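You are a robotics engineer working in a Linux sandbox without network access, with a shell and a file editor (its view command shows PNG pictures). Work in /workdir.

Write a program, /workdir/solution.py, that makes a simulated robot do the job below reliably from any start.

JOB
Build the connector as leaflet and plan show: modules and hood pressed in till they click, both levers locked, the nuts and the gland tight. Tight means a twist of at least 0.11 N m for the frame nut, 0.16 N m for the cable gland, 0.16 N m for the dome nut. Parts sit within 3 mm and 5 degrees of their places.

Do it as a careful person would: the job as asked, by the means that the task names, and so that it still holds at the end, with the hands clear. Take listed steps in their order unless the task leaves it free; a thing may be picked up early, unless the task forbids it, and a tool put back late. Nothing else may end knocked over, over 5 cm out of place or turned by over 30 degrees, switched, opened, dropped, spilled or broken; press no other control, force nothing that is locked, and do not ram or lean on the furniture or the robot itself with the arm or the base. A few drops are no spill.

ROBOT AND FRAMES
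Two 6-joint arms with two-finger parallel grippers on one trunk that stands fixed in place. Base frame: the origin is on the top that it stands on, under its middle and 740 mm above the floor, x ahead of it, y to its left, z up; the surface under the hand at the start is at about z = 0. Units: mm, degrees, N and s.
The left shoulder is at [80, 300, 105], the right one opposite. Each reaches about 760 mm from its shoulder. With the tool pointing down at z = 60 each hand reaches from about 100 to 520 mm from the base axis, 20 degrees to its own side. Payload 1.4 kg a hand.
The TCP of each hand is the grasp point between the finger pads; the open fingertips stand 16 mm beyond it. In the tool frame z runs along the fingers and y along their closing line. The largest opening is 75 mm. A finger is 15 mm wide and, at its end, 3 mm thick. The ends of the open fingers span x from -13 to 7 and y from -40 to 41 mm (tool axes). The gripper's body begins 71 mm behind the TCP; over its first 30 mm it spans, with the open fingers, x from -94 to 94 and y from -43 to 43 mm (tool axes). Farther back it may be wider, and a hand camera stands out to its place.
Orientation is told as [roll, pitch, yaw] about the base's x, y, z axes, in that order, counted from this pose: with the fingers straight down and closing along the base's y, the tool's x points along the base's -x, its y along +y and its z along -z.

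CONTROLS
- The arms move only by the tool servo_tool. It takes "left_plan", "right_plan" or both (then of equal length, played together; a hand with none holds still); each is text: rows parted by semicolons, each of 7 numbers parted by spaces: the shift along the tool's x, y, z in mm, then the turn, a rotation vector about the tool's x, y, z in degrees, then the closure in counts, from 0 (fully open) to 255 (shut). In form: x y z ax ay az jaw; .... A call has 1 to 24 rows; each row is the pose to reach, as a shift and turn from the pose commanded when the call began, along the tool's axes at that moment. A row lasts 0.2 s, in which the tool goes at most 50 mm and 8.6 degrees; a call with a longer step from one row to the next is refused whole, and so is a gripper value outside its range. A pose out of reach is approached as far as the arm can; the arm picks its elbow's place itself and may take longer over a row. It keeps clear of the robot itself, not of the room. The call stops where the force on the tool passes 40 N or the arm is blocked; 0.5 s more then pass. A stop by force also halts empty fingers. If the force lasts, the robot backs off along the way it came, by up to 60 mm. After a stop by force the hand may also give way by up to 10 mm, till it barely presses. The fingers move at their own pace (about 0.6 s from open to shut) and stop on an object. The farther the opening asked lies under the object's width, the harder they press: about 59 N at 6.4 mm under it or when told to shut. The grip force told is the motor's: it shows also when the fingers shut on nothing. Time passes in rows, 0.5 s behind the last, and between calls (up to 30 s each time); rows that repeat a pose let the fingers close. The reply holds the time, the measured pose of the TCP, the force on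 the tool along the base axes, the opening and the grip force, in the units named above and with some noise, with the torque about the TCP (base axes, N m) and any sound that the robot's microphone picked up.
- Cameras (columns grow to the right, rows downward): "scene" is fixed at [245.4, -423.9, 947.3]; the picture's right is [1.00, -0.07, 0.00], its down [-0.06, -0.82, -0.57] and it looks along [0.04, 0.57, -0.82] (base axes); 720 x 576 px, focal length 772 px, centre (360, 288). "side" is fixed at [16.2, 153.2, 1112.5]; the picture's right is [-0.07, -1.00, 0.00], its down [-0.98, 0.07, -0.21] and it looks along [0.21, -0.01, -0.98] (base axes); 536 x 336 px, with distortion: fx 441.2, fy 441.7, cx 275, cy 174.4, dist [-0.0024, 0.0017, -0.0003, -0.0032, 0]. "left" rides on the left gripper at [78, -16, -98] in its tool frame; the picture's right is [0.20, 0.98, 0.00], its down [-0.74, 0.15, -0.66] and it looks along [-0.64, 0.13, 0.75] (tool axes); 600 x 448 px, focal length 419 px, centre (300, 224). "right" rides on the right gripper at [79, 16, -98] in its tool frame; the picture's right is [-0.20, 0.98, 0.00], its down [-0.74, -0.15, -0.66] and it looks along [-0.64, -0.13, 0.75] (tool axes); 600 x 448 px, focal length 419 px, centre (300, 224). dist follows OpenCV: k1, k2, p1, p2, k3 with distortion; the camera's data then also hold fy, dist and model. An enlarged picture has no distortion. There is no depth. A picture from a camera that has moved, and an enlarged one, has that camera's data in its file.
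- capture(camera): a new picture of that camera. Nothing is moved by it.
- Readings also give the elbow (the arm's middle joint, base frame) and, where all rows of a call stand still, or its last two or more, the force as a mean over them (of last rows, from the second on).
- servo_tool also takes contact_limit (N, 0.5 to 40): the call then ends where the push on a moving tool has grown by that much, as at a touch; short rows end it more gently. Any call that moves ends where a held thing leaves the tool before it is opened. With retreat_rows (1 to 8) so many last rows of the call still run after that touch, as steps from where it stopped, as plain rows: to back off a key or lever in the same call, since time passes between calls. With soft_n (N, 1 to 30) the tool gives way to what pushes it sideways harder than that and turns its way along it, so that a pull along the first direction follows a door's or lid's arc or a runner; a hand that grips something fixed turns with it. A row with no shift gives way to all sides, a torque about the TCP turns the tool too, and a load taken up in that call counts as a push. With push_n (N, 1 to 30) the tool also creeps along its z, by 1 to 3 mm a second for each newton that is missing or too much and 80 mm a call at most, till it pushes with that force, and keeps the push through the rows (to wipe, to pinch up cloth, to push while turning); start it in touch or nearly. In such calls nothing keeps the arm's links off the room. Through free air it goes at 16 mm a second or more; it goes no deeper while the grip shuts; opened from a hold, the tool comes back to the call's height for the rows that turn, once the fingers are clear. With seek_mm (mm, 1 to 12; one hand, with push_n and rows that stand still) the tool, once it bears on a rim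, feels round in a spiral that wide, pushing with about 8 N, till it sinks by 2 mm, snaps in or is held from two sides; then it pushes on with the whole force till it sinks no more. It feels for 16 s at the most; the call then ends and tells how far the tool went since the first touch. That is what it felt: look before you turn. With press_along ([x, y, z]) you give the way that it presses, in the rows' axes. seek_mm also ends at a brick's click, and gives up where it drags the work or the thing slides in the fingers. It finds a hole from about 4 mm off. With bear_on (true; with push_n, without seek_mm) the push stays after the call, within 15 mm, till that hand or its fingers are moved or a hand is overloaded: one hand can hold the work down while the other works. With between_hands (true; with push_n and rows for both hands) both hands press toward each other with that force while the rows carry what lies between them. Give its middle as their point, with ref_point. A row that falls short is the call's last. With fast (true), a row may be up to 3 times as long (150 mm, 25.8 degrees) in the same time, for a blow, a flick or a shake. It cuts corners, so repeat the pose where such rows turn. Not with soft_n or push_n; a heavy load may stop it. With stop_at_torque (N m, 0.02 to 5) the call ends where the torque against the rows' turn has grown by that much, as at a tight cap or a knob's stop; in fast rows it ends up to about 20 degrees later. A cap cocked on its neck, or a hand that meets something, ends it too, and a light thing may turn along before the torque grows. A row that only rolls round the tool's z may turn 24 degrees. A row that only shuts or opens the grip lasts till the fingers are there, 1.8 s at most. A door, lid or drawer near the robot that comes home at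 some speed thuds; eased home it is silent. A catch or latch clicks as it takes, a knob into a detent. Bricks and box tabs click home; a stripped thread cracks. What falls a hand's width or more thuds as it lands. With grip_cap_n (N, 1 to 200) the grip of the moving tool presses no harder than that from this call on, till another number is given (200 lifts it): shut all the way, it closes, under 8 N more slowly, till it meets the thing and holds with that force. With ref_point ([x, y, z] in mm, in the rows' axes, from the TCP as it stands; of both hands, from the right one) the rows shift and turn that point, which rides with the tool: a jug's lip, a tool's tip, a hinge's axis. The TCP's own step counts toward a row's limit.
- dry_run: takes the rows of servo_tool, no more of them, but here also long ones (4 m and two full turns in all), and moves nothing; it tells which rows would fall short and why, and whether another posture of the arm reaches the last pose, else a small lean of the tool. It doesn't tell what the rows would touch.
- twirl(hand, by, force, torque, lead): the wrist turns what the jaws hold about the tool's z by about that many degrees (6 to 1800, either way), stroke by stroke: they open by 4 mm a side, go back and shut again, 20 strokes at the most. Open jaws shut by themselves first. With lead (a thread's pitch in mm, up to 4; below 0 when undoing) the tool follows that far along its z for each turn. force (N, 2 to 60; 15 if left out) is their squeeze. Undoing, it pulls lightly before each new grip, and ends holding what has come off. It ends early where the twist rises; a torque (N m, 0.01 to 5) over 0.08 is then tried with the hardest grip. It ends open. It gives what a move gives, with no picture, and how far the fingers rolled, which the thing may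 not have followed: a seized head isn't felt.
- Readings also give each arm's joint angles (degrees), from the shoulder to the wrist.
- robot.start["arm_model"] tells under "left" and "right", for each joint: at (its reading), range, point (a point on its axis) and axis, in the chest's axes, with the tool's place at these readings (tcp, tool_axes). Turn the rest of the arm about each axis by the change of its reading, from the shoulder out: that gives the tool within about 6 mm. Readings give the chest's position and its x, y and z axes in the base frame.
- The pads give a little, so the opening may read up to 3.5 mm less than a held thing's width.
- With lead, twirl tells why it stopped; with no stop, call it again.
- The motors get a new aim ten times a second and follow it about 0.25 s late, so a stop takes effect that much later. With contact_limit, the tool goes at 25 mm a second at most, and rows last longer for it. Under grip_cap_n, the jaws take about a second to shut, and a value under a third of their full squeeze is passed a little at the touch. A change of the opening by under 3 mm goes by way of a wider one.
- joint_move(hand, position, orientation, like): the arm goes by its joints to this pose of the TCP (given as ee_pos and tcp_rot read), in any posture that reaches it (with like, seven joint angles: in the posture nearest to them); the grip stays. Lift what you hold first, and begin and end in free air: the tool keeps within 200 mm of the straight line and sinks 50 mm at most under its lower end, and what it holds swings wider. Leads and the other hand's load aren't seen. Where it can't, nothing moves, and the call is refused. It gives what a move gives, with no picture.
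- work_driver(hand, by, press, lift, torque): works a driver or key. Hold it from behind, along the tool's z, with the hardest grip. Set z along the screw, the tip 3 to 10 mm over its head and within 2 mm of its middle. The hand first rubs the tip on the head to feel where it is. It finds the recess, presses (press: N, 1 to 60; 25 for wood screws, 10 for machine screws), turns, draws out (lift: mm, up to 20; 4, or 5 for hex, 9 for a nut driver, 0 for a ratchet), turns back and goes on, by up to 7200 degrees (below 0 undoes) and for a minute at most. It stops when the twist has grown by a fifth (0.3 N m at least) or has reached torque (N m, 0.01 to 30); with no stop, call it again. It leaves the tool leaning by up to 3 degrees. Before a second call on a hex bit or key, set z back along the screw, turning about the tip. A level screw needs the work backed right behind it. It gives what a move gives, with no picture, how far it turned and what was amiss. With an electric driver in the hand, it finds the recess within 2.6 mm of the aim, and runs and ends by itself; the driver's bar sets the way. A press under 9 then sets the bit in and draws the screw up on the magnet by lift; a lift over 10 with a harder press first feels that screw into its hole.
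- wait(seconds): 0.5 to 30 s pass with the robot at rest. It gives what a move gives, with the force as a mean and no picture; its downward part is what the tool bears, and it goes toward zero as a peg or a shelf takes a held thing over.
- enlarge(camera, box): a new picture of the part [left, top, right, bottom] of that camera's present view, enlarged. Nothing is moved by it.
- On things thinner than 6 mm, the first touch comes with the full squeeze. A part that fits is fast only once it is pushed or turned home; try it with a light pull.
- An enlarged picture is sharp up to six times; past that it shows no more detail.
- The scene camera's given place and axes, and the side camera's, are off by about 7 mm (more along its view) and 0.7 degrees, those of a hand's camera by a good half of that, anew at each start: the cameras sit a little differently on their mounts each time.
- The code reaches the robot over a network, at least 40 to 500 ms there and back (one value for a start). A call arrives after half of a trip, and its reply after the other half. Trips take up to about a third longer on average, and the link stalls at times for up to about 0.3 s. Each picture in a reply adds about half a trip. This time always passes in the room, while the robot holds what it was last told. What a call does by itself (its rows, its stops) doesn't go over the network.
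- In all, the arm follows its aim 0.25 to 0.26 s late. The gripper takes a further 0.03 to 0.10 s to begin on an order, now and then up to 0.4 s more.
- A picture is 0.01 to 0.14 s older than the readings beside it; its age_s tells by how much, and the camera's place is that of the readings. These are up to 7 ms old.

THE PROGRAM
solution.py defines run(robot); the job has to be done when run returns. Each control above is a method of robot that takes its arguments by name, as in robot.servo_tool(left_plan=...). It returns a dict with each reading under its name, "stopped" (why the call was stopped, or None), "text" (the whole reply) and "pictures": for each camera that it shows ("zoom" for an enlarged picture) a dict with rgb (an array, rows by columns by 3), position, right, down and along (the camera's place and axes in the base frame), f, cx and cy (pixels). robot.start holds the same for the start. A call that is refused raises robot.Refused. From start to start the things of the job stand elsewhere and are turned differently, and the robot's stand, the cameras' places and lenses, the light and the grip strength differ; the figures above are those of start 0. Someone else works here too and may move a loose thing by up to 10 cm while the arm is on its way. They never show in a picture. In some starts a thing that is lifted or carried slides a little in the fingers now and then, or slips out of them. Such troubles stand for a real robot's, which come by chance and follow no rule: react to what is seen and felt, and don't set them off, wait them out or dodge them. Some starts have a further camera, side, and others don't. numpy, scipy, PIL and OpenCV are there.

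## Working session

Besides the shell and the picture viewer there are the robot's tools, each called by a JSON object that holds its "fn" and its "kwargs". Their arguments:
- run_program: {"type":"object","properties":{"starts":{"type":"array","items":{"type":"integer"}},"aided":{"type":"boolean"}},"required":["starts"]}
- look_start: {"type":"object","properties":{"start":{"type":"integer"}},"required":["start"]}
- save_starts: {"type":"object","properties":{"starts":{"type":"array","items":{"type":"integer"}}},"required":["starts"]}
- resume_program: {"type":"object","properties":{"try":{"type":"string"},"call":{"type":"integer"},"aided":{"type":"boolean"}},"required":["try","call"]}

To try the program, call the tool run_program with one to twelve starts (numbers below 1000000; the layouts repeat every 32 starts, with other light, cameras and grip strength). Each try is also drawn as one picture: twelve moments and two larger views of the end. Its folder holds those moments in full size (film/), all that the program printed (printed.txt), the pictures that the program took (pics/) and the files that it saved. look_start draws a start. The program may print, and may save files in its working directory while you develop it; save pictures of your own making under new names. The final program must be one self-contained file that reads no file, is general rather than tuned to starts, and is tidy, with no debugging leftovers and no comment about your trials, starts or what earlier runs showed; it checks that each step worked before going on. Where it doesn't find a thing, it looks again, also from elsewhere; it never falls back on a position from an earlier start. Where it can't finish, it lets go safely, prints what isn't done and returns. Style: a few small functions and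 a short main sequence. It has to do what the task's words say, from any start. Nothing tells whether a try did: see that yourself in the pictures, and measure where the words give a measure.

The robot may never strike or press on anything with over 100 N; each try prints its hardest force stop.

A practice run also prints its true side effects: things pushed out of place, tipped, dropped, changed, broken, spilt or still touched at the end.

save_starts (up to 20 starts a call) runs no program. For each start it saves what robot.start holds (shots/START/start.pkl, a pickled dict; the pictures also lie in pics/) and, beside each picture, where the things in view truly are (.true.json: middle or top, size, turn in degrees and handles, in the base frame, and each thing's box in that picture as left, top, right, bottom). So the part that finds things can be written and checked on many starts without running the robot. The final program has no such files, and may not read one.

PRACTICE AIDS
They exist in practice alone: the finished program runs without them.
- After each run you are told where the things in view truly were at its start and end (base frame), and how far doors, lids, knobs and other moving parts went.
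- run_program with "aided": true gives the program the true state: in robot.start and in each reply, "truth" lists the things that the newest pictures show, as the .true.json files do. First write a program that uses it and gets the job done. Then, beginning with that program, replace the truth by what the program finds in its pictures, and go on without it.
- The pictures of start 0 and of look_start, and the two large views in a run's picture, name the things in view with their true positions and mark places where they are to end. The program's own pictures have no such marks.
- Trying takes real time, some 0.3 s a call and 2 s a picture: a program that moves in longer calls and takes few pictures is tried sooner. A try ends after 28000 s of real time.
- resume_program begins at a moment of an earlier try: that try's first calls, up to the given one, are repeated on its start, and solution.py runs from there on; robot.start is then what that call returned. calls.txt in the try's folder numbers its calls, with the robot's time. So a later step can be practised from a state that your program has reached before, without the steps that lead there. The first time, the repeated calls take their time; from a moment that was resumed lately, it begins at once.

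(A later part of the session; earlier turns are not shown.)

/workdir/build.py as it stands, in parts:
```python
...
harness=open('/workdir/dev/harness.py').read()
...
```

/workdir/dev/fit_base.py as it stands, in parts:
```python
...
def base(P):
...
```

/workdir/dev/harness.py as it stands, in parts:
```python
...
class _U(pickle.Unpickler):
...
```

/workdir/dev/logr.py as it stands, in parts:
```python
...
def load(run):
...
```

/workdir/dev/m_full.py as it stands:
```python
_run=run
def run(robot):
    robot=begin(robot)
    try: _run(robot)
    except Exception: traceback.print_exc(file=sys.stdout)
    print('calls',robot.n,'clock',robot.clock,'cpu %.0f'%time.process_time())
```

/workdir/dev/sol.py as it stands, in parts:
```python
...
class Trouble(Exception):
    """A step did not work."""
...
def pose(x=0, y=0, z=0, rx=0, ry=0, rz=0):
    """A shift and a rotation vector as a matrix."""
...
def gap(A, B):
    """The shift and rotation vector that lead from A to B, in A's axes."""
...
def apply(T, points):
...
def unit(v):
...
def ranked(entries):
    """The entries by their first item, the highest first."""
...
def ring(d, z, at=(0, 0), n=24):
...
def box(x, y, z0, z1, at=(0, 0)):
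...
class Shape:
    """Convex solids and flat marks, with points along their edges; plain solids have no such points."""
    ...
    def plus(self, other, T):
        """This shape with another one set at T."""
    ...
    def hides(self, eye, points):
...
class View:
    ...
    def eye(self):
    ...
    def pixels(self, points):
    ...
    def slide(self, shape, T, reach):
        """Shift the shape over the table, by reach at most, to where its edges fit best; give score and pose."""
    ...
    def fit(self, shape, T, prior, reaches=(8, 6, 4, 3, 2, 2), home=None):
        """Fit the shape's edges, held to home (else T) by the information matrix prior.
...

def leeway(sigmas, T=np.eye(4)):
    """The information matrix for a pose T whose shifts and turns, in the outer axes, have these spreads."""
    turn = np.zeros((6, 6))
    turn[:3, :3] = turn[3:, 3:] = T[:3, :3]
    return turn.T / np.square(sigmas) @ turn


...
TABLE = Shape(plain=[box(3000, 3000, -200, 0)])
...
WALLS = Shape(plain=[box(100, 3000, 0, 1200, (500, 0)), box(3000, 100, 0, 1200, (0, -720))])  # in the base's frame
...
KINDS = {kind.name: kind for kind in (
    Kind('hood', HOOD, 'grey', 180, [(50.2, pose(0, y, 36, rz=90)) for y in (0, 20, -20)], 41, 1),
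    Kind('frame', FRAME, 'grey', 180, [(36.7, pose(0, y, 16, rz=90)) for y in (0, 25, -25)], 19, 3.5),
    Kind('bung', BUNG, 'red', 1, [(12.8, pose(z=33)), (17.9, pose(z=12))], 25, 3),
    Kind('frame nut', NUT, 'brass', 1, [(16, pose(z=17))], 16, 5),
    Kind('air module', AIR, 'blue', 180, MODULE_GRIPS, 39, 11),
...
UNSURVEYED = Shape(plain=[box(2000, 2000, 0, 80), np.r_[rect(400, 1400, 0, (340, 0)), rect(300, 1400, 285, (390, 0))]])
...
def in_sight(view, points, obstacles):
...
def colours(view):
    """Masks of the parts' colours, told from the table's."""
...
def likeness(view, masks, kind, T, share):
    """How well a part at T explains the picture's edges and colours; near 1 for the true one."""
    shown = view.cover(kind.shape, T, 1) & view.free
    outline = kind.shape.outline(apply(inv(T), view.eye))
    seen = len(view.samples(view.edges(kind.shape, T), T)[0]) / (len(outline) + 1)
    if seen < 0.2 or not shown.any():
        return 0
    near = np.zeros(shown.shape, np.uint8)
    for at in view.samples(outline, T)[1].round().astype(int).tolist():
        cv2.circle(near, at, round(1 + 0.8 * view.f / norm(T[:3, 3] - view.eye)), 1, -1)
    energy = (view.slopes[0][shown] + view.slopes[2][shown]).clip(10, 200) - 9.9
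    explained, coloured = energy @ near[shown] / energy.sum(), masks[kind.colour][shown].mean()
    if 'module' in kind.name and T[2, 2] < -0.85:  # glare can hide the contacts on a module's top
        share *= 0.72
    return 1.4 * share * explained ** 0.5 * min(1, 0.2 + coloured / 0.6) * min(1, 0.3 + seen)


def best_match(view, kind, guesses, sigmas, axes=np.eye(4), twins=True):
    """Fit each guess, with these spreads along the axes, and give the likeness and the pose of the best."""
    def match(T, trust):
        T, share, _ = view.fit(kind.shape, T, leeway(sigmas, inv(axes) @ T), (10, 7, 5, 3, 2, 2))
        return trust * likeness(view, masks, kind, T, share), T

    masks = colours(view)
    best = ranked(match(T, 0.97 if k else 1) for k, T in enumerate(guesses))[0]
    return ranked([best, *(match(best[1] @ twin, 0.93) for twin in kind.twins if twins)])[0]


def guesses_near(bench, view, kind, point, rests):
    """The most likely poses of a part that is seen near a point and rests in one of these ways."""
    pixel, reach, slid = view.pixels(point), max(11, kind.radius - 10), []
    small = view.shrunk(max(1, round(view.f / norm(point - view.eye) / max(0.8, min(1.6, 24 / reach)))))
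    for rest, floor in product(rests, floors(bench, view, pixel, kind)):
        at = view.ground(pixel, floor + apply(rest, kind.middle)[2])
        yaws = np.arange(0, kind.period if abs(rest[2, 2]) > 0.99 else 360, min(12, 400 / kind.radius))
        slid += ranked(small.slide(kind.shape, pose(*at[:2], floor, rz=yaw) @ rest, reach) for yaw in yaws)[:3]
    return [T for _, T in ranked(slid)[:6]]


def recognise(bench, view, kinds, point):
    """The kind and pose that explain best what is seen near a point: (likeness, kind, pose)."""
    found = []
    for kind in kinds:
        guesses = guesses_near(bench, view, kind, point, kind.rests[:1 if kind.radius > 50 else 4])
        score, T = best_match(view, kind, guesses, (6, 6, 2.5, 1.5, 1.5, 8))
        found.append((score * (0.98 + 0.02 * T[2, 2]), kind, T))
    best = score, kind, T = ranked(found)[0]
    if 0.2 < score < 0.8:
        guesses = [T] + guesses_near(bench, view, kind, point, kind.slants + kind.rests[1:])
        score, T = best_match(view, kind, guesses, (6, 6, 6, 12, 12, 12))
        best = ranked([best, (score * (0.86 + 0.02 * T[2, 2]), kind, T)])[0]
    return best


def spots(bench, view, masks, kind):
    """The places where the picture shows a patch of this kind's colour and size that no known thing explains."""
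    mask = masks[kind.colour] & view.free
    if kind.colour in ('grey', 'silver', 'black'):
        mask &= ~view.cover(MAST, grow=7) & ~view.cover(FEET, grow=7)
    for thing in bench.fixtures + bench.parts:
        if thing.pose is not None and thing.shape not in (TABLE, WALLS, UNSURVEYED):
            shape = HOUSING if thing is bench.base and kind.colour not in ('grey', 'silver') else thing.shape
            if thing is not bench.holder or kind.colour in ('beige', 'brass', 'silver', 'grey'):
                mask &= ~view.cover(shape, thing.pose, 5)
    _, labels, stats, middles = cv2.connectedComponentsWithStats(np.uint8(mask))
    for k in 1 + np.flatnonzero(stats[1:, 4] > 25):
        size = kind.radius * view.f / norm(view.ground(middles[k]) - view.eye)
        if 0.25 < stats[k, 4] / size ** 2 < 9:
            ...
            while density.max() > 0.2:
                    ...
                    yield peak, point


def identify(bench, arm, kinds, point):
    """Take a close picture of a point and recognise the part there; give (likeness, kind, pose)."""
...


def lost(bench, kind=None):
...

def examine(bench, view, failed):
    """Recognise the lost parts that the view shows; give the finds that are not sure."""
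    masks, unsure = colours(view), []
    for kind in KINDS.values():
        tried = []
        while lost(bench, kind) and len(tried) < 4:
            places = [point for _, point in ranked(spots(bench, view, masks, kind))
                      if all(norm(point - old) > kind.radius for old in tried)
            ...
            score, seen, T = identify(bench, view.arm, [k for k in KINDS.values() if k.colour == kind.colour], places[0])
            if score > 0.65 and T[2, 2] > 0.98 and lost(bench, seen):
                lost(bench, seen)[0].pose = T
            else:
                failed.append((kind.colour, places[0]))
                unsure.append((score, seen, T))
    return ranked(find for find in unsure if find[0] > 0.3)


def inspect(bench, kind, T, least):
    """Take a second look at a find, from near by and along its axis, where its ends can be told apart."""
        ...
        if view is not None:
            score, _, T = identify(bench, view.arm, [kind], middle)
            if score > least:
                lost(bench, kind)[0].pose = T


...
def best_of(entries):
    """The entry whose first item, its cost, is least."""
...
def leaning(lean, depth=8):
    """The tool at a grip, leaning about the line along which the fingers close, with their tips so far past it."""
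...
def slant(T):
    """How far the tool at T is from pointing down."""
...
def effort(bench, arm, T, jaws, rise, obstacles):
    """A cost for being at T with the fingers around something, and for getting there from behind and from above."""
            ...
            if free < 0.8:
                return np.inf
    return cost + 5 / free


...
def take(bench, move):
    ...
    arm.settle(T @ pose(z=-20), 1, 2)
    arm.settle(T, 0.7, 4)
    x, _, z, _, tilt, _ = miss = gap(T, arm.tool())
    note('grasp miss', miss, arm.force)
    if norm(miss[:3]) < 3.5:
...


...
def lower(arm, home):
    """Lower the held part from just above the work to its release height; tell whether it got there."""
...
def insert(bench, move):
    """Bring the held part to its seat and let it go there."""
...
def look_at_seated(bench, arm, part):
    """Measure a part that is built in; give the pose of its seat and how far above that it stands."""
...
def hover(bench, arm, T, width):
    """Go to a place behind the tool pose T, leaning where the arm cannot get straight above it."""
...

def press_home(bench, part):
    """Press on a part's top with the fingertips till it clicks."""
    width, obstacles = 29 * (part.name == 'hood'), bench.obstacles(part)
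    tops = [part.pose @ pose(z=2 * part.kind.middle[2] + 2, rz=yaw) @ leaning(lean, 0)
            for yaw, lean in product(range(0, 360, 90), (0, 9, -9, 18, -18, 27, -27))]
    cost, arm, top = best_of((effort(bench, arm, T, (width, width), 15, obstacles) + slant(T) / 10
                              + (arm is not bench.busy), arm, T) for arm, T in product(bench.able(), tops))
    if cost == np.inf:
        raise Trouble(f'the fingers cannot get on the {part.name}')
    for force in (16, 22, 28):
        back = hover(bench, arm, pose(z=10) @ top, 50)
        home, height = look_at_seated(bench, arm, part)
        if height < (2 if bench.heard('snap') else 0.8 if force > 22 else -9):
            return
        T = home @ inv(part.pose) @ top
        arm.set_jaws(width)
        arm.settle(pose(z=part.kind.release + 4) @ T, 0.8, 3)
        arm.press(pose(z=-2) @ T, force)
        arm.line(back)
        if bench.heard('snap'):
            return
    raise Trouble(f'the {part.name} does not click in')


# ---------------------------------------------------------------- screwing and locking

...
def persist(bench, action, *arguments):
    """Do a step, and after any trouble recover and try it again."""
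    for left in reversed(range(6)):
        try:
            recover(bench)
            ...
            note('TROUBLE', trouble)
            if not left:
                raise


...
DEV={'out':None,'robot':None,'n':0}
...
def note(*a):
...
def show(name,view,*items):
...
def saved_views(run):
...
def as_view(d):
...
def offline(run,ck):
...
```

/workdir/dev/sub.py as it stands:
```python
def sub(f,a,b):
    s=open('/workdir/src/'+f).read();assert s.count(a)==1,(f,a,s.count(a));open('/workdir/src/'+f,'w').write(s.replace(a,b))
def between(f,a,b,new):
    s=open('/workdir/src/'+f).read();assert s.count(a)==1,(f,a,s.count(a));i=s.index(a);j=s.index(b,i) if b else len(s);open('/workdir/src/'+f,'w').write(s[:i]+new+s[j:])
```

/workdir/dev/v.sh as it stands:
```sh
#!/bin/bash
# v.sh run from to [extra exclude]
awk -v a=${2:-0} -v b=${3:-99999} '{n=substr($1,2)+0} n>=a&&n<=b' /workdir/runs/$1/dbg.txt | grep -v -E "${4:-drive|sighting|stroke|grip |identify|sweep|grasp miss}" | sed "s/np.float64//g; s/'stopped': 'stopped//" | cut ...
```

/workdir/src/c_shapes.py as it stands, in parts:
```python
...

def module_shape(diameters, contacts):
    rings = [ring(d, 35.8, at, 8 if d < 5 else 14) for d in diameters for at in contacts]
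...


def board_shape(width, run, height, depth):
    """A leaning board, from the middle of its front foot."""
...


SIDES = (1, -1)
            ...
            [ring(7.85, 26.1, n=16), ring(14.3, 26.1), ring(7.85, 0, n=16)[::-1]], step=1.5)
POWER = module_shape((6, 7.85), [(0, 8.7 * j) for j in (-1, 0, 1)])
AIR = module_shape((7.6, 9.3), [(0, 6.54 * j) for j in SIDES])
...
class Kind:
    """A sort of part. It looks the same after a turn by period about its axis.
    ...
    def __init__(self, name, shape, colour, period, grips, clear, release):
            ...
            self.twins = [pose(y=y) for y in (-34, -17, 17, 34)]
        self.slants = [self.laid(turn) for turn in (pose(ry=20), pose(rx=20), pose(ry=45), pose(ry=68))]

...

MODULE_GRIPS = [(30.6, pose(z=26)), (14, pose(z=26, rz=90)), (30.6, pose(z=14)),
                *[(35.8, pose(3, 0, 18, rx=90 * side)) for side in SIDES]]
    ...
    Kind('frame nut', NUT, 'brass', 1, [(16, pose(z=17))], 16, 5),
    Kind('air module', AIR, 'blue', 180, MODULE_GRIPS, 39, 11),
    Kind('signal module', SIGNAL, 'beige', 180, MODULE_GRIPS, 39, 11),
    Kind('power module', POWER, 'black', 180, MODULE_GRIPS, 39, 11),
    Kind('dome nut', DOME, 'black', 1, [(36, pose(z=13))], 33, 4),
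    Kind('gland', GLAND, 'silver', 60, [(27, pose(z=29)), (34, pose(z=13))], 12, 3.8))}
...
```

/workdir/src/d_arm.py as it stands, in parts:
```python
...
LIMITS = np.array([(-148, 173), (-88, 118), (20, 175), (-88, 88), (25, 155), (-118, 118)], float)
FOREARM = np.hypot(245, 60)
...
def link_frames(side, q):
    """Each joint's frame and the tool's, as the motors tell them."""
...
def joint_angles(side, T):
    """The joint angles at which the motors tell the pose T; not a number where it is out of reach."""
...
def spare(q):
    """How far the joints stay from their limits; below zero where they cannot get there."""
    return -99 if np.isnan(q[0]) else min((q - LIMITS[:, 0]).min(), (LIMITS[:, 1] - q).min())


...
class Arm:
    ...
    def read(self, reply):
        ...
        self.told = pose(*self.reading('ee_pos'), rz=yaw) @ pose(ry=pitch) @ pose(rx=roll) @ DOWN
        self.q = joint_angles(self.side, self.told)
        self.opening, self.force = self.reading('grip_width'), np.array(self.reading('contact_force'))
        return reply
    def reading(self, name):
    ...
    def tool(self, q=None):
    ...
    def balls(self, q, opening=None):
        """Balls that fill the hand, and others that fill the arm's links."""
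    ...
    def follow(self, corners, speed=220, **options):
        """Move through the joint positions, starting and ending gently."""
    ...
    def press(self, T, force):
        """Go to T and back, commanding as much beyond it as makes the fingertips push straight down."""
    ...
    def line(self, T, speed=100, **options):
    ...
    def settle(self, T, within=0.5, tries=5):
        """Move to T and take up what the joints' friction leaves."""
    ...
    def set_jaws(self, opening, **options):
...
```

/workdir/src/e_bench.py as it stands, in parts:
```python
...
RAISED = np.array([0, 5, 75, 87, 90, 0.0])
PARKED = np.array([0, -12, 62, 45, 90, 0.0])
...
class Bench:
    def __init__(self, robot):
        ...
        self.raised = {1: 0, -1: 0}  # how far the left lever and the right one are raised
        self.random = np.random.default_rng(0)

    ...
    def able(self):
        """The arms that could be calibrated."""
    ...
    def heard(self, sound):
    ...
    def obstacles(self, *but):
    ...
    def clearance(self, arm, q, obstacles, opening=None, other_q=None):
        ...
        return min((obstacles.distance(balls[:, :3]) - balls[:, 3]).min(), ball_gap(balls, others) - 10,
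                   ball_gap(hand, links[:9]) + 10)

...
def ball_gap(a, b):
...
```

```bash
cd /workdir && cat dev/t_plan.py; dev/v.sh 043_start63 500 9999 'drive|sighting|stroke|grip |sweep|work|lower' | cut -c1-150 | tail -32
```

```text
import sys;sys.path.insert(0,'/workdir/dev')
from sol import *
import sol
TRUTH=pickle.load(open('/workdir/truth_all.pkl','rb'))
DEV['out']=open('/dev/null','w')
def world(s,k=0):
    R=type('R',(),dict(start=pickle.load(open(f'/workdir/shots/{s}/start.pkl','rb'))))
    b=Bench(R);B=true_base(s);b.base=Thing('base',base_shape(),B);b.holder=Thing('holder',HOLDER,B@pose(-20,-255,rz=90))
    b.fixtures+=[b.base,b.holder,Thing('walls',WALLS,B)]
    for a in b.arms: a.table=1;a.q=PARKED
    for t in TRUTH[s]:
        n=NAMES.get(t['name'],t['name'])
        if n in KINDS:
            K=KINDS[n];T=pose(*t['centre'][:2],max(0,t['foot_top_z'][0]),rz=t['yaw']-90*(n in('frame','hood')))
            if t['tilt']>40: T=T@pose(rz=180*((T[:3,0]@B[:3,0]*((T[:3,3]-B[:3,3])@B[:3,0])<0)+k))@K.laid(pose(ry=t['tilt']))
            b.parts.append(Part(K,T))
        if n in('leaflet','module plan'): b.fixtures.append(Thing(n,LEAFLET if n=='leaflet' else PLAN,pose(*t['centre'][:2],rz=t['yaw']+90)@pose(-t['size'][1]/2)))
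    return b
def desc(m):
    a=m.part.pose@m.grasp;c=m.goal@m.grasp
    return '%s%d/%d%s'%(m.arm.name[0],round(np.degrees(np.arccos(min(1,-a[2,2])))),round(np.degrees(np.arccos(min(1,-c[2,2])))),('' if m.jaws[0]==m.part.kind.grips[0][0] else 'w%d'%m.jaws[0])+'s'*(m.jaws[1]-m.jaws[0]<7))
def sim(s,k=0):
    b=world(s,k);out=[];t0=time.process_time();seen=set()
    for label,f,*a in steps(b):
        if label in seen: continue
        seen.add(label)
        if f is lock:
            side=a[0];ob=b.obstacles()
            gs=[pose(rz=90 * way) @ leaning(lean * way) for lean, way in product((5, 15, 25, 35), SIDES)]
            c=min(sum(effort(b,arm,b.base.pose@pose(*apply(lever_pose(side,r),(0,99,37)),rz=90-90*side)@G,(66,73),5,ob) for r in(0,35)) for arm in b.arms for G in gs)
            out.append('L%.0f'%c);b.raised[side]=35;b.base.shape=base_shape(b.raised[1],b.raised[-1]);continue
        name,seat=a;o=name[0]+name[-1]+':'
        for _ in range(6):
            parts=[p for p in b.parts if p.name==name and p.seat is None]
            if not parts: break
            part=max(parts,key=lambda part: part.pose[2, 2] - norm(part.pose[:3, 3] - b.base.pose[:3, 3]) / 999)
            try: m,last=next_move(b,part,seat,_<3)
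            except Trouble: o+='FAIL';break
            o+=('[%s]'%m.part.name if m.part is not part else '')+desc(m)+'>'*(not last);m.part.pose=m.goal;b.busy=m.arm
            if last: break
        else: o+='LOOP'
        if not parts: b.parts.append(part:=Part(KINDS[name]))
        part.seat=seat;part.pose=b.base.pose@seat
        if name in THREADS:
            try: A,arc=widest_arc(b,part,*THREADS[name][1:]);o+='_%s%d'%(A.name[0],len(arc))+('*%d'%np.degrees(np.arccos(-arc[0][2,2])) if arc[0][2,2]>-.999 else '')
            except Trouble: o+='NOARC'
        out.append(o.replace('l0/0','l').replace('r0/0','r'))
    print(s,k,' '.join(o for o in out if '>' in o or 'FAIL' in o or 'inf' in o or 'NO' in o or 's' in o[3:] or '/5' in o or '/4' in o or '/36' in o),'%.0fs'%(time.process_time()-t0),flush=True)
if __name__=='__main__':
    for s in eval(sys.argv[1]): sim(*s) if isinstance(s,tuple) else sim(s)
#501 identify ['air module'] [265.5 -308.2 21.5] -> 0.49 air module -0.00 [268.7 -314.7 15.8]
#505 identify ['air module'] [265.8 -332.3 15.7] -> 0.95 air module 1.00 [272.8 -329.5 -0.05]
#505 move air module True air module right (30.6, 40.6) 26.41 27.00 [279.4 123.3 71.0]
#512 TROUBLE no free way for the right arm
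#512 move air module True air module right (30.6, 40.6) 26.41 27.00 [279.4 123.3 71.0]
#519 TROUBLE no free way for the right arm
#519 move air module True air module right (30.6, 40.6) 26.41 27.00 [279.4 123.3 71.0]
#526 TROUBLE no free way for the right arm
#526 move air module True air module right (30.6, 40.6) 26.41 27.00 [279.4 123.3 71.0]
#533 TROUBLE no free way for the right arm
#533 move air module True air module right (30.6, 40.6) 26.41 27.00 [279.4 123.3 71.0]
#540 TROUBLE no free way for the right arm
```

```bash
cd /workdir && grep -E "TROUBLE|CHECKPOINT| move |identify.*air" runs/043_start63/dbg.txt | cut -c1-140 | head -30; python3 - <<'E'
import pickle
TR=pickle.load(open('/workdir/truth_all.pkl','rb'))
print([(t['name'],t['centre'],t['yaw'],t['tilt']) for t in TR[31] if 'air' in t['name']])
E
(time python3 dev/t_plan.py "range(0,32,2)" > /tmp/a.txt &  python3 dev/t_plan.py "range(1,32,2)" > /tmp/b.txt; wait) 2>&1 | grep real; cat /tmp/a.txt /tmp/b.txt | sort -n
```

```text
#78 identify ['air module'] [186.9 -15.2 21.5] -> 1.02 air module 0.00 [171.8 -13.4 4.51]
#79 identify ['air module'] [208.9 -0.39 21.5] -> 0.31 air module -1.00 [200.7 -10.5 35.9]
#85 identify ['air module'] [189.5 -11.0 4.60] -> 0.94 air module 0.00 [206.4 -7.22 5.90]
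#88 identify ['air module'] [200.7 -10.5 18.0] -> 0.94 air module 0.02 [206.8 -9.13 9.18]
#125 CHECKPOINT 00 clock 214.50 cpu 35.05
#125 move frame True frame left (36.7, 46.7) 0.61 0.00 [280.4 97.8 59.5]
#155 CHECKPOINT 01 clock 248.40 cpu 37.75
#155 move frame nut True frame nut left (16, 26) 0.26 0.00 [277.9 161.4 75.0]
#281 CHECKPOINT 02 clock 594.10 cpu 93.53
#281 move frame nut True frame nut left (16, 26) 8.98 9.00 [282.9 34.3 75.0]
#411 CHECKPOINT 03 clock 875.40 cpu 97.26
#429 CHECKPOINT 04 clock 904.00 cpu 98.00
#448 CHECKPOINT 05 clock 933.70 cpu 98.79
#448 move power module True power module left (30.6, 40.6) 0.56 0.00 [278.7 140.3 71.0]
#486 CHECKPOINT 06 clock 988.10 cpu 101.39
#486 TROUBLE the air module cannot be got at
#501 identify ['air module'] [265.5 -308.2 21.5] -> 0.49 air module -0.00 [268.7 -314.7 15.8]
#505 identify ['air module'] [265.8 -332.3 15.7] -> 0.95 air module 1.00 [272.8 -329.5 -0.05]
#505 move air module True air module right (30.6, 40.6) 26.41 27.00 [279.4 123.3 71.0]
#512 TROUBLE no free way for the right arm
#512 move air module True air module right (30.6, 40.6) 26.41 27.00 [279.4 123.3 71.0]
#519 TROUBLE no free way for the right arm
#519 move air module True air module right (30.6, 40.6) 26.41 27.00 [279.4 123.3 71.0]
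#526 TROUBLE no free way for the right arm
#526 move air module True air module right (30.6, 40.6) 26.41 27.00 [279.4 123.3 71.0]
#533 TROUBLE no free way for the right arm
#533 move air module True air module right (30.6, 40.6) 26.41 27.00 [279.4 123.3 71.0]
#540 TROUBLE no free way for the right arm
[('air module', [256.0, -336.0, 18.0], 168.0, 0), ('air module', [190.0, -14.0, 7.0], 125.0, 90)]
real	3m51.687s
0 0 pe:l1/54>l9/9 13s
1 0 pe:r9/9>r9/9 12s
2 0 se:r9/9>l18/18 se:r>l18/18 12s
3 0 ft:l>r_r26 pe:r36/54>r9/9 16s
4 0 se:l>l36/54>l36/36>l9/9 13s
5 0  9s
6 0 se:r45/45>l9/9 13s
7 0 hd:l>r18/18 12s
8 0 pe:l45/45>r9/9 16s
9 0 se:r>l pe:r27/27>l 12s
10 0 hd:l18/18>l 12s
11 0 pe:r>l45/45>r 14s
12 0 se:ls ae:lw35>l45/45>l 15s
13 0  11s
14 0 se:l27/27w14>l9/9 15s
15 0 se:[bung]r27/27>r54/54w14>r27/27w14>r9/9 se:r36/54>r9/9 ae:r36/36>r9/9 17s
16 0 se:r>l9/9 16s
17 0 pe:l18/18w14>l18/18 18s
18 0  13s
19 0 ae:r>l 16s
20 0 pe:l45/45>l se:l27/27w14>l9/9 se:r27/27w14>l9/9 pe:l>l36/54>l9/9 26s
21 0 bg:r>l18/18 dt:r>l18/18_l26 19s
22 0  15s
23 0  17s
24 0  12s
25 0  13s
26 0  11s
27 0  10s
28 0 se:r>l9/9 pe:r>l9/9 dt:r>l18/18_l26 16s
29 0 se:r>r9/9 11s
30 0 se:r45/45>r pe:r36/36>r18/18 11s
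31 0 se:lw14>l9/9 ae:l45/45>l9/9 13s
```

```bash
cd /workdir && for r in 043_start35 043_start37 043_start44; do echo == $r; grep -B5 -A3 -E "TROUBLE the (bung|signal module|dome nut|left arm) " <(dev/v.sh $r 0 9999 'drive [0-9] \{\}|sighting|stroke|grip |sweep|work|lower') | cut -c1-170; done; python3 - <<'E'
import pickle,numpy as np
TR=pickle.load(open('/workdir/truth_all.pkl','rb'))
print(sorted(round(float(np.linalg.norm(np.subtract(a['centre'],b['centre'])))) for l in range(32) for i,a in enumerate(TR[l]) for b in TR[l][:i] if a['name']==b['name'])[:10])
E
```

```text
== 043_start35
#1043 move bung True bung right (12.8, 22.8) 27.35 27.00 [292.5 -203.3 128.7]
#1045 drive 11 {} [451.0 -374.2 75.3] [0.20 -1.30 2.40] 49.20 {}
#1046 part bung 0.74 [2.19 -1.02 1.79 -0.56 -0.12 -0.87]
#1054 grasp miss [1.04 0.36 2.10 -0.11 -0.03 0.09] [1.40 -0.30 -0.30]
#1055 gripped 16.40 12.80 [1.30 0.19 2.07 -0.11 -0.03 0.09] [0.90 0.30 -0.60]
#1057 TROUBLE the bung was missed
#1058 drive 12 {} [463.6 -356.8 159.8] [-5.60 2.40 -3.00] 23.20 {}
#1060 identify ['bung'] [484.6 -383.0 20.3] -> 0.81 bung 1.00 [483.5 -381.1 1.12]
#1060 move bung True bung right (12.8, 22.8) 27.61 27.00 [292.5 -203.3 128.7]
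== 043_start37
#585 CHECKPOINT 07 clock 1227.90 cpu 141.14
#585 move signal module True signal module right (30.6, 40.6) 17.47 18.00 [286.2 -19.2 71.0]
#588 part signal module 0.69 [0.34 1.44 1.99 0.01 0.16 -0.54]
#596 grasp miss [1.86 -1.55 2.81 0.46 0.16 -0.48] [-0.80 -0.80 0.10]
#596 gripped 40.70 30.60 [1.86 -1.55 2.81 0.46 0.16 -0.48] [-0.80 -0.80 0.10]
#598 TROUBLE the signal module was missed
#599 drive 15 {} [410.3 -299.5 498.9] [1.20 1.10 3.30] 40.70 {'head pan, tilt': [3.8, 59.7]}
#600 drive 23 {} [437.2 98.3 160.8] [-1.90 0.40 -0.70] 45.80 {'head pan, tilt': [3.8, 59.7]}
#602 identify ['signal module'] [409.1 32.6 17.9] -> 0.80 signal module 1.00 [409.6 33.0 1.76]
== 043_start44
#771 load hood 0.65 [-0.09 -6.25 0.05 -9.31 0.07 -0.09] 50.90
#786 drive 3 {'push_n': 6, 'seek_mm': 4, 'press_along': [-0.187, -0.013, 0.982]} [283.6 291.2 92.0] [4.90 -1.80 3.50] 51.00 { in row 3 (left hand): it sank and 
#787 seek -7.91 [1.33 9.18 -7.91 4.93 -0.01 -0.14] [-0.20 0.90 0.40]
#790 seated hood 0.69 [-0.40 0.02 -0.17 0.12 -0.41 0.01]
#792 drive 15 {} [281.9 281.5 135.7] [-3.20 1.30 -2.30] 49.80 { in row 3 (left hand): the held thing left the tool; the commanded pose is now the measured one'}
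#793 TROUBLE the left arm was stopped on its way
#795 drive 16 {} [263.3 290.6 192.9] [1.30 -0.50 2.00] 49.80 {}
#796 seated hood 0.55 [-0.25 -0.27 -0.25 0.22 -0.77 0.05]
#796 CHECKPOINT 12 clock 1579.60 cpu 129.40
--
#944 seated bung 0.67 [0.12 -0.11 0.53 0.27 0.76 0.26]
#944 CHECKPOINT 16 clock 1867.00 cpu 139.98
#944 move dome nut True dome nut left (36, 46) 18.45 18.00 [279.6 290.5 139.7]
#946 drive 14 {} [172.6 -49.5 70.4] [0.30 -2.10 1.10] 72.50 {}
#947 part dome nut 0.01 [-3.46 -10.0 22.3 179.9 -0.04 0.00]
#947 TROUBLE the dome nut is not where it was
#948 drive 17 {} [410.6 299.0 500.7] [1.40 0.60 5.50] 72.50 {}
#949 drive 16 {} [160.0 -40.7 165.1] [2.00 1.00 0.70] 40.80 {}
#951 identify ['dome nut'] [173.6 -60.3 11.7] -> 0.00 dome nut -0.00 [184.2 -48.8 18.0]
[43, 48, 51, 51, 56, 73, 75, 79, 83, 85]
```

```bash
cd /workdir && cp -r src src_043 && python3 - <<'E'
import sys;sys.path.insert(0,'dev')
from sub import *
# ---- module ends
between('c_shapes.py','def module_shape(','def board_shape','')
between('c_shapes.py','POWER = module_shape','HOOD = ','')
sub('c_shapes.py',"""        self.slants = [self.laid""","""        self.patterns = []  # how the contacts on its top look, if it has any
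        self.slants = [self.laid""")
between('c_shapes.py','MODULE_GRIPS = [','KINDS = ','''def module_kind(name, colour, diameters, contacts):
    """A sort of module, whose contacts are rings with these inner and outer diameters."""
    rings = [ring(d, 35.8, at, 8 if d < 5 else 14) for d in diameters for at in contacts]
    grips = [(30.6, pose(z=26)), (14, pose(z=26, rz=90)), (30.6, pose(z=14)),
             *[(35.8, pose(3, 0, 18, rx=90 * side)) for side in SIDES]]
    kind = Kind(name, Shape([box(14.1, 30.6, 0, 35.8)], rings, step=1.5), colour, 180, grips, 39, 11)
    zones = np.digitize(2 * norm(MODULE_TOP[..., None, :2] - contacts, axis=-1).min(-1), diameters)
    kind.patterns = [detail(zones == k)[4:-4, 4:-4] for k in (0, 1)]
    return kind


MODULE_TOP = np.dstack(np.meshgrid(np.linspace(-7, 7, 29), np.linspace(-15, 15, 61), 35.8))
''')
between('c_shapes.py',"    Kind('air module'","    Kind('dome nut'","""    module_kind('air module', 'blue', (7.6, 9.3), [(0, 6.54 * j) for j in SIDES]),
    module_kind('signal module', 'beige', (2.3, 4.1), [(3.62 * i, 4.36 * (j - 2.5)) for i in SIDES for j in range(6)]),
    module_kind('power module', 'black', (6, 7.85), [(0, 8.7 * j) for j in (-1, 0, 1)]),
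""")
sub('b_view.py','def leeway(','''def detail(image):
    """An image without its grain and its slow shading."""
    return cv2.GaussianBlur(np.float32(image), (0, 0), 0.8) - cv2.GaussianBlur(np.float32(image), (0, 0), 2.5)


def leeway(''')
sub('f_survey.py',"""    if 'module' in kind.name and T[2, 2] < -0.85:  # glare can hide the contacts on a module's top
        share *= 0.72
""","")
between('f_survey.py','def best_match(','def guesses_near','''def right_way_up(view, kind, T):
    """A module's pose or its reverse, by whether the end in view has contacts; T itself if no end shows well."""
    facing = unit(view.eye - apply(T, kind.middle)) @ T[:3, 2]
    ends = [T, T @ kind.twins[0]][::1 if facing > 0 else -1]
    points = apply(ends[0], MODULE_TOP)
    at = np.float32(view.pixels(points))
    shown = cv2.remap(np.uint8(view.free), at, None, cv2.INTER_NEAREST).mean()
    shown -= view.hiders.hides(view.eye, points[::6, ::7].reshape(-1, 3)).mean()
    match = max(np.abs(cv2.matchTemplate(tone, pattern, cv2.TM_CCOEFF_NORMED)).max() for pattern in kind.patterns
                for tone in cv2.split(detail(cv2.remap(view.tone, at, None, cv2.INTER_LINEAR))))
    note('end', kind.name, facing, shown, match)
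    if match > 0.48 and abs(facing) > 0.25:
        return ends[0]
    return ends[1] if match < 0.36 and shown > 0.7 and abs(facing) > 0.42 else T


def best_match(view, kind, guesses, sigmas, axes=np.eye(4), twins=True):
    """Fit each guess, with these spreads along the axes, and give the likeness and the pose of the best."""
    def match(T, trust):
        T, share, _ = view.fit(kind.shape, T, leeway(sigmas, inv(axes) @ T), (10, 7, 5, 3, 2, 2))
        return trust * likeness(view, masks, kind, T, share), T

    masks = colours(view)
    best = ranked(match(T, 0.95 if k else 1) for k, T in enumerate(guesses))[0]
    if twins and kind.patterns:
        T = right_way_up(view, kind, best[1])
        return best if T is best[1] else match(T, 1)
    return ranked([best, *(match(best[1] @ twin, 0.93) for twin in kind.twins if twins)])[0]


''')
between('f_survey.py','def recognise(','def spots(','''def recognise(bench, view, kinds, point, earlier):
    """The kind and pose that explain best what is seen near a point: (likeness, kind, pose)."""
    found = []
    for kind in kinds:
        guesses = earlier + guesses_near(bench, view, kind, point, kind.rests[:1 if kind.radius > 50 else 4])
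        score, T = best_match(view, kind, guesses, (6, 6, 2.5, 1.5, 1.5, 8))
        found.append((score * (0.98 + 0.02 * T[2, 2] - 0.15 * (T[2, 2] < -0.85)), kind, T))
    best = score, kind, T = ranked(found)[0]
    if 0.2 < score < 0.8:
        guesses = [T] + guesses_near(bench, view, kind, point, kind.slants + kind.rests[1:])
        score, T = best_match(view, kind, guesses, (6, 6, 6, 12, 12, 12))
        best = ranked([best, (score * (0.86 + 0.02 * T[2, 2] - 0.15 * (T[2, 2] < -0.85)), kind, T)])[0]
    return best


''')
sub('f_survey.py','def identify(bench, arm, kinds, point):','def identify(bench, arm, kinds, point, *earlier):')
sub('f_survey.py','recognise(bench, view, kinds, point)\n    note','recognise(bench, view, kinds, point, list(earlier))\n    note')
sub('f_survey.py','identify(bench, view.arm, [kind], middle)','identify(bench, view.arm, [kind], middle, T)')
sub('f_survey.py','def examine(','''def record(bench, kind, T):
    """Take a find for the part that is known to be about there, or else for a lost one."""
    known = [part for part in bench.parts if part.kind is kind and part.pose is not None
             and norm(apply(part.pose, kind.middle) - apply(T, kind.middle)) < 22]
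    for part in (known + lost(bench, kind))[:1]:
        if part.seat is None:
            part.pose = T


def examine(''')
sub('f_survey.py',"""T[2, 2] > 0.98 and lost(bench, seen):
                lost(bench, seen)[0].pose = T""","""T[2, 2] > 0.98:
                record(bench, seen, T)""")
sub('f_survey.py',"""                lost(bench, kind)[0].pose = T""","""                record(bench, kind, T)""")
# ---- arm
sub('d_arm.py','''    """How far the joints stay from their limits; below zero where they cannot get there."""
    return -99 if np.isnan(q[0]) else min((q - LIMITS[:, 0]).min(), (LIMITS[:, 1] - q).min())''','''    """How far the joints stay from their limits, and the wrist from the first axis; below zero where that fails."""
    if np.isnan(q[0]):
        return -99
    outward = 20 + np.sin(np.radians(np.cumsum(q[1:4]) - (0, 13.76, 0))) @ (264, FOREARM, 74)
    return min((q - LIMITS[:, 0]).min(), (LIMITS[:, 1] - q).min(), outward / 4 - 15)''')
sub('d_arm.py',"""        self.q = joint_angles(self.side, self.told)
""","""        fine, coarse = joint_angles(self.side, self.told), np.delete(self.reading('joint angles'), 2)
        self.q = fine if np.abs(fine - coarse).max() < 5 else coarse
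""")
sub('e_bench.py','ball_gap(hand, links[:9]) + 10)','ball_gap(hand, links[:9]) - 8)')
sub('e_bench.py',"        self.random = np","        self.shunned = []  # the arms and their postures at which the present step has failed\n        self.random = np")
sub('g_handle.py',"""                return np.inf
    return cost + 5 / free""","""                return np.inf
        cost += 2 * sum(failed is arm and np.abs(q - back).max() < 20 for failed, q in bench.shunned)
    return cost + 5 / free""")
sub('g_handle.py',"    arm.settle(T, 0.7, 4)\n","    arm.settle(T, 0.7, 4)\n    arm.settle(T, 2.2, 3)\n")
sub('h_build.py',"""    for left in reversed(range(6)):
""","""    bench.shunned = []
    for left in reversed(range(7)):
""")
sub('h_build.py',"""            if not left:
""","""            bench.shunned.append((bench.busy, bench.busy.q))
            if not left:
""")
between('h_build.py','def press_home(','# ---------------------------------------------------------------- screwing','''def press_home(bench, part):
    """Press on a part's top with both fingertips till it clicks; leaning fingers do so with their lower corners."""
    (width, step), obstacles = (29, 90) if part.name == 'hood' else (14, 180), bench.obstacles(part)
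    tops = [part.pose @ pose(z=2 * part.kind.middle[2] + 2, rz=yaw) @ leaning(lean, 0) @ pose(5 * np.sign(lean))
            for yaw, lean in product(range(0, 360, step), (0, 9, -9, 18, -18, 27, -27, 36, -36))]
    cost, arm, top = best_of((effort(bench, arm, T, (width, width), 15, obstacles) + slant(T) / 10
                              + (arm is not bench.busy), arm, T) for arm, T in product(bench.able(), tops))
    if cost == np.inf:
        raise Trouble(f'the fingers cannot get on the {part.name}')
    for force in (18, 23, 28):
        if not bench.heard('snap'):
            back = hover(bench, arm, pose(z=10) @ top, width + 36)
            T = look_at_seated(bench, arm, part)[0] @ inv(part.pose) @ top
            arm.set_jaws(width)
            arm.settle(pose(z=part.kind.release + 4) @ T, 0.8, 3)
            arm.press(pose(z=-2) @ T, force)
            arm.line(back)
    if not bench.heard('snap'):
        raise Trouble(f'the {part.name} does not click in')


''')
E
grep -n "POWER\|AIR\|SIGNAL" src/*.py dev/harness.py dev/t_plan.py; python3 build.py dev/m_full.py; python3 - <<'E'
import sys;sys.path.insert(0,'/workdir/dev')
from sol import *
for q in (PARKED,RAISED,np.array([10,-30,120,70,60,20.])):
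    w=apply(link_frames(1,q)[-1],(-44,0,-166.3))-(60,300,105)
    print(np.hypot(*w[:2]),20 + np.sin(np.radians(np.cumsum(q[1:4]) - (0, 13.76, 0))) @ (264, FOREARM, 74))
E
```

```text
1924 lines
187.94335326585798 187.94614102375212
290.514502934803 290.51589555833283
158.30949060609956 158.31031275024333
```

```bash
cd /workdir && cat > /tmp/s.py <<'E'
import sys;sys.path.insert(0,'/workdir/dev')
from sol import *
def plate(b,view,kind):
    places = [b.base.pose @ pose(42 * side, y, 8, rz=yaw) for side, y, yaw in product(SIDES, range(-90, 91, 30), range(0, kind.period, 15))]
    return ranked(view.slide(kind.shape, T, 16) for T in places)[0]
for run,at in(('043_start40',(-41,-8,26)),('043_start43',(0,0,999)),('043_start44',(0,0,999))):
    b=offline(run,'00');b.parts=[];P=apply(b.base.pose,at);out=[];t0=time.process_time();K=KINDS['power module']
    for d in saved_views(run):
        if d['name']!='sweep' or d['n']>900: continue
        v=as_view(d);u=v.pixels(P).round().astype(int);vis=(u>20).all() and (u<v.size-20).all() and v.free[u[1],u[0]]
        s,T=plate(b,v,K);ok=norm(apply(T,K.middle)-P)<14
        v.arm=[a for a in b.arms if a.name==d['hand']][0];v.hiders=b.obstacles(b.unsurveyed)
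        l,T2=best_match(v,K,[T],(6,6,2.5,1.5,1.5,8),twins=False) if s else (0,T)
        out.append((round(float(s),2),round(float(l),2),'OK' if ok else 'miss' if vis else ''))
    print(run,len(out),'%.2fs'%((time.process_time()-t0)/len(out)),' '.join('%.2f/%.2f%s'%o for o in sorted(out)[::-1] if o[0]))
E
python3 /tmp/s.py
```

```text
Traceback (most recent call last):
  File "/tmp/s.py", line 7, in <module>
    b=offline(run,'00');b.parts=[];P=apply(b.base.pose,at);out=[];t0=time.process_time();K=KINDS['power module']
  File "/workdir/dev/sol.py", line 1911, in offline
    R=type('R',(),dict(n=0,Refused=Exception));DEV['robot']=R;b=restore(f'/workdir/runs/{run}/ck_{ck}.pkl');DEV['robot']=None;return b
                                                                ~~~~~~~^^^^^^^^^^^^^^^^^^^^^^^^^^^^^^^^^^^^
  File "/workdir/dev/sol.py", line 1883, in restore
    b=_U(open(path,'rb')).load()
  File "/workdir/dev/sol.py", line 1877, in persistent_load
    def persistent_load(s,k): return DEV['robot'] if k=='robot' else None if k=='none' else KINDS[k[1:]] if k[0]=='K' else globals()[k[1:]]
                                                                                                                           ~~~~~~~~~^^^^^^^
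KeyError: 'POWER'
```

```bash
cd /workdir && python3 - <<'E'
s=open('dev/harness.py').read()
s=s.replace("KINDS[k[1:]] if k[0]=='K' else globals()[k[1:]]","KINDS[k[1:]] if k[0]=='K' else KINDS[k[1:].lower()+' module'].shape if k[1:] in('POWER','AIR','SIGNAL') else globals()[k[1:]]")
s=s.replace("    b=_U(open(path,'rb')).load()\n","    b=_U(open(path,'rb')).load();b.shunned=[]\n")
open('dev/harness.py','w').write(s)
E
python3 build.py dev/m_full.py; python3 /tmp/s.py | grep -v "^end"
```

```text
1924 lines
043_start40 167 0.17s 0.86/0.00miss 0.84/0.17 0.83/0.90OK 0.82/0.90OK 0.82/0.06 0.82/0.00miss 0.81/0.00OK 0.80/0.85OK 0.80/0.69OK 0.80/0.32 0.80/0.12 0.80/0.00miss 0.80/0.00 0.79/0.87OK 0.79/0.27OK 0.79/0.05 0.78/0.53OK 0.77/0.85OK 0.77/0.10 0.77/0.00miss 0.77/0.00 0.76/0.89OK 0.76/0.86OK 0.76/0.80OK 0.76/0.00 0.75/0.71OK 0.75/0.25 0.75/0.00OK 0.75/0.00 0.74/0.74OK 0.74/0.67OK 0.74/0.00OK 0.73/0.00 0.72/0.79OK 0.72/0.74OK 0.72/0.73OK 0.72/0.52OK 0.72/0.00miss 0.72/0.00miss 0.72/0.00miss 0.70/0.00miss 0.70/0.00 0.69/0.31 0.69/0.10 0.69/0.00miss 0.69/0.00miss 0.69/0.00 0.69/0.00 0.68/0.82OK 0.68/0.64OK 0.68/0.52OK 0.67/0.00 0.66/0.00miss 0.65/0.23OK 0.63/0.78OK 0.61/0.30 0.61/0.00 0.59/0.00OK 0.56/0.06 0.56/0.00 0.54/0.10OK 0.54/0.08 0.53/0.00 0.52/0.35OK 0.51/0.74OK 0.51/0.09 0.51/0.00 0.49/0.31 0.45/0.37 0.45/0.19 0.43/0.48 0.43/0.15 0.42/0.12OK 0.40/0.05 0.40/0.00 0.37/0.11 0.33/0.26
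043_start43 9 0.26s 0.76/0.00 0.66/0.43 0.56/0.23 0.39/0.09
043_start44 6 0.25s 0.71/0.00 0.61/0.11 0.59/0.00 0.57/0.00 0.49/0.00
```

```bash
cd /workdir && python3 - <<'E'
import sys;sys.path.insert(0,'dev')
from sub import *
sub('f_survey.py','def spots(bench, view, masks, kind):','def spots(bench, view, masks, kind, on_base):')
sub('f_survey.py',"""        if thing.pose is not None and thing.shape not in (TABLE, WALLS, UNSURVEYED):
""","""        if thing.pose is not None and thing.shape not in (TABLE, WALLS, UNSURVEYED, on_base and bench.base.shape):
""")
sub('f_survey.py','def identify(','''def on_plate(bench, view, kind):
    """The best match for a part that stands on the base's plate, against which grey and black do not show."""
    places = [bench.base.pose @ pose(42 * side, y, 8) for side, y in product(SIDES, range(-90, 91, 30))]
    shown = in_sight(view, np.array([apply(T, 2 * kind.middle) for T in places]), view.hiders)
    slid = ranked(view.slide(kind.shape, places[k] @ pose(rz=yaw), 16)
                  for k, yaw in product(np.flatnonzero(shown), range(0, kind.period, 15)))
    return best_match(view, kind, [T for _, T in slid[:3]], (6, 6, 2.5, 1.5, 1.5, 8)) if slid else (0, None)


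def identify(''')
sub('f_survey.py','def examine(bench, view, failed):','def examine(bench, view, failed, on_base):')
sub('f_survey.py',"""    masks, unsure = colours(view), []
""","""    masks, unsure, view.hiders = colours(view), [], Shape().plus(bench.base.shape, bench.base.pose)
""")
sub('f_survey.py','ranked(spots(bench, view, masks, kind))','ranked(spots(bench, view, masks, kind, on_base))')
sub('f_survey.py',"""                unsure.append((score, seen, T))
""","""                unsure.append((score, seen, T))
        if lost(bench, kind) and kind.colour in ('black', 'silver'):
            score, T = on_plate(bench, view, kind)
            unsure.append((score - 0.2, kind, T))
""")
sub('f_survey.py','examine(bench, view, failed):','examine(bench, view, failed, turn > 0):')
E
python3 build.py dev/m_full.py; cat > /tmp/s.py <<'E'
import sys;sys.path.insert(0,'/workdir/dev')
from sol import *
DEV['out']=open('/dev/null','w')
for run,at in(('043_start40',(-41,-8,26)),('043_start43',(0,0,999)),('043_start44',(0,0,999)),('043_start63',(0,0,999))):
  for K in('power module','gland','dome nut'):
    b=offline(run,'00');b.parts=[];P=apply(b.base.pose,at);out=[];t0=time.process_time();K=KINDS[K]
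    for d in saved_views(run):
        if d['name']!='sweep' or d['n']>400: continue
        v=as_view(d);v.arm=[a for a in b.arms if a.name==d['hand']][0];v.hiders=Shape().plus(b.base.shape, b.base.pose)
        s,T=on_plate(b,v,K)
        out.append((round(float(s),2),'OK' if T is not None and norm(apply(T,K.middle)-P)<14 else ''))
    print(run,K.name,len(out),'%.2fs'%((time.process_time()-t0)/len(out)),' '.join('%.2f%s'%o for o in sorted(out)[::-1] if o[0]>.2))
E
python3 /tmp/s.py; (python3 dev/t_plan.py "range(0,32,2)" > /tmp/a.txt &  python3 dev/t_plan.py "range(1,32,2)" > /tmp/b.txt; wait); cat /tmp/a.txt /tmp/b.txt | sort -n
```

```text
1936 lines
043_start40 power module 109 0.09s 0.90OK 0.89OK 0.85OK 0.85OK 0.82OK 0.80OK 0.78OK 0.73OK 0.72OK 0.71OK 0.64OK 0.59 0.52OK 0.52OK 0.47 0.45OK 0.40 0.39 0.38 0.38 0.37 0.37 0.36 0.35 0.35 0.35 0.33 0.33 0.32 0.31 0.31 0.29 0.26 0.25
043_start40 gland 109 0.06s 0.51OK 0.46OK 0.44OK 0.33OK 0.33 0.33 0.32 0.32 0.31 0.30 0.29 0.28 0.28 0.28 0.27 0.26 0.24OK 0.24OK 0.24 0.24
043_start40 dome nut 109 0.05s 0.47OK 0.42 0.41OK 0.40OK 0.40OK 0.39OK 0.39 0.38OK 0.37OK 0.35OK 0.35 0.34 0.33 0.32OK 0.32OK 0.32OK 0.30OK 0.27 0.26 0.25OK 0.25 0.25 0.25 0.24 0.24 0.24 0.24 0.24 0.23 0.21 0.21
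043_start43 power module 9 0.13s 0.36 0.35 0.30
043_start43 gland 9 0.08s 
043_start43 dome nut 9 0.06s 0.32
043_start44 power module 6 0.19s 0.42 0.38 0.38 0.23
043_start44 gland 6 0.11s 0.29 0.27
043_start44 dome nut 6 0.08s 0.25 0.21
043_start63 power module 12 0.11s 0.37 0.32 0.30 0.30 0.28
043_start63 gland 12 0.07s 0.35 0.30 0.25 0.24
043_start63 dome nut 12 0.05s 0.24
0 0 pe:l1/54>l9/9 9s
1 0 pe:r9/9>r9/9 9s
2 0 se:r9/9>l se:r>l18/18 10s
3 0 ft:l>r_r26 pe:r36/54>r9/9 12s
4 0 se:l>l36/54>l36/36>l9/9 bg:l>l18/18 13s
5 0  8s
6 0 se:r45/45>l9/9 11s
7 0 pe:l54/54w14>r9/9 hd:l>r27/27 12s
8 0 pe:l45/45>r9/9 ae:rs 15s
9 0 se:r>l pe:r27/27>l 11s
10 0 hd:l18/18>l 10s
11 0 pe:r>l45/45>r 12s
12 0 se:ls ae:lw35>l45/45>l 13s
13 0 pe:lw14>l9/9 11s
14 0 se:l27/27w14>l9/9 se:l18/18>l9/9 12s
15 0 se:[bung]r27/27>r54/54w14>r27/27w14>r9/9 se:r36/54>r9/9 ae:r36/36>r9/9 14s
16 0 se:r>l9/9 13s
17 0 pe:l18/18w14>r18/18 se:r9/9>l18/18 15s
18 0 ft:FAIL_l26 16s
19 0 se:FAIL ae:r>l 15s
20 0 pe:l45/45>l se:l27/27w14>l9/9 se:r27/27w14>l9/9 pe:l>l36/54>l9/9 16s
21 0 bg:r>l18/18 dt:r>l18/18_l26 14s
22 0 bg:r>r18/18 11s
23 0  10s
24 0 se:r36/36>r9/9 ae:FAIL 13s
25 0 ae:r27/27>r18/18 10s
26 0 hd:l9/9>l18/18 10s
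27 0  8s
28 0 se:r>l9/9 pe:r>l9/9 dt:r>l18/18_l26 14s
29 0 fe:FAIL se:r>r9/9 13s
30 0 se:r45/45>r pe:r36/36>r18/18 9s
31 0 ae:r>l9/9 se:lw14>l9/9 ae:l45/45>l9/9 11s
```

```bash
cd /workdir && cat > dev/m_x.py <<'E'
def run(robot):
    b=Bench(robot);arm=b.arms[1];rng=np.random.default_rng(1);out=[]
    arm.set_jaws(41);arm.follow([RAISED]);arm.follow([np.array([0,-10,100,70,90,0.])])
    org=link_frames(-1,arm.aim)[-1];t0=time.time()
    def gp(q):
        h,l=arm.balls(q,41);return ball_gap(h,l[:9])
    while len(out)<330 and time.time()-t0<420:
        qs=[]
        while len(qs)<3:
            q=rng.uniform((-10,-70,110,-10,55,-118),(40,20,175,88,125,118))
            if spare(q)>1 and slant(arm.tool(q))<60 and -25<gp(q)<22 and arm.tool(q)[2,3]>0: qs.append(q)
        rows=[];idx=[]
        for q in qs:
            a=q.copy()
            while gp(a)<25: a=a+(0,.6,-1.5,.5,0,0);a[3]=min(a[3],86)
            for k in np.linspace(0,1,7): rows.append(a+(q-a)*k)
            rows.append(a)
        try: r=robot.dry_run(right_plan=';'.join(' '.join('%.2f'%v for v in gap(org,link_frames(-1,q)[-1]))+' %d'%arm.jaw for q in rows))
        except robot.Refused as e: out.append((rows,'REFUSED '+str(e)));continue
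        out.append((rows,r['text']))
    pickle.dump(out,open('dry.pkl','wb'));print(len(out),sum(o[1].startswith('REF') for o in out));print(out[0][1][:700]);print(out[1][1][:700])
E
python3 build.py dev/m_x.py
```

```text
1951 lines
```

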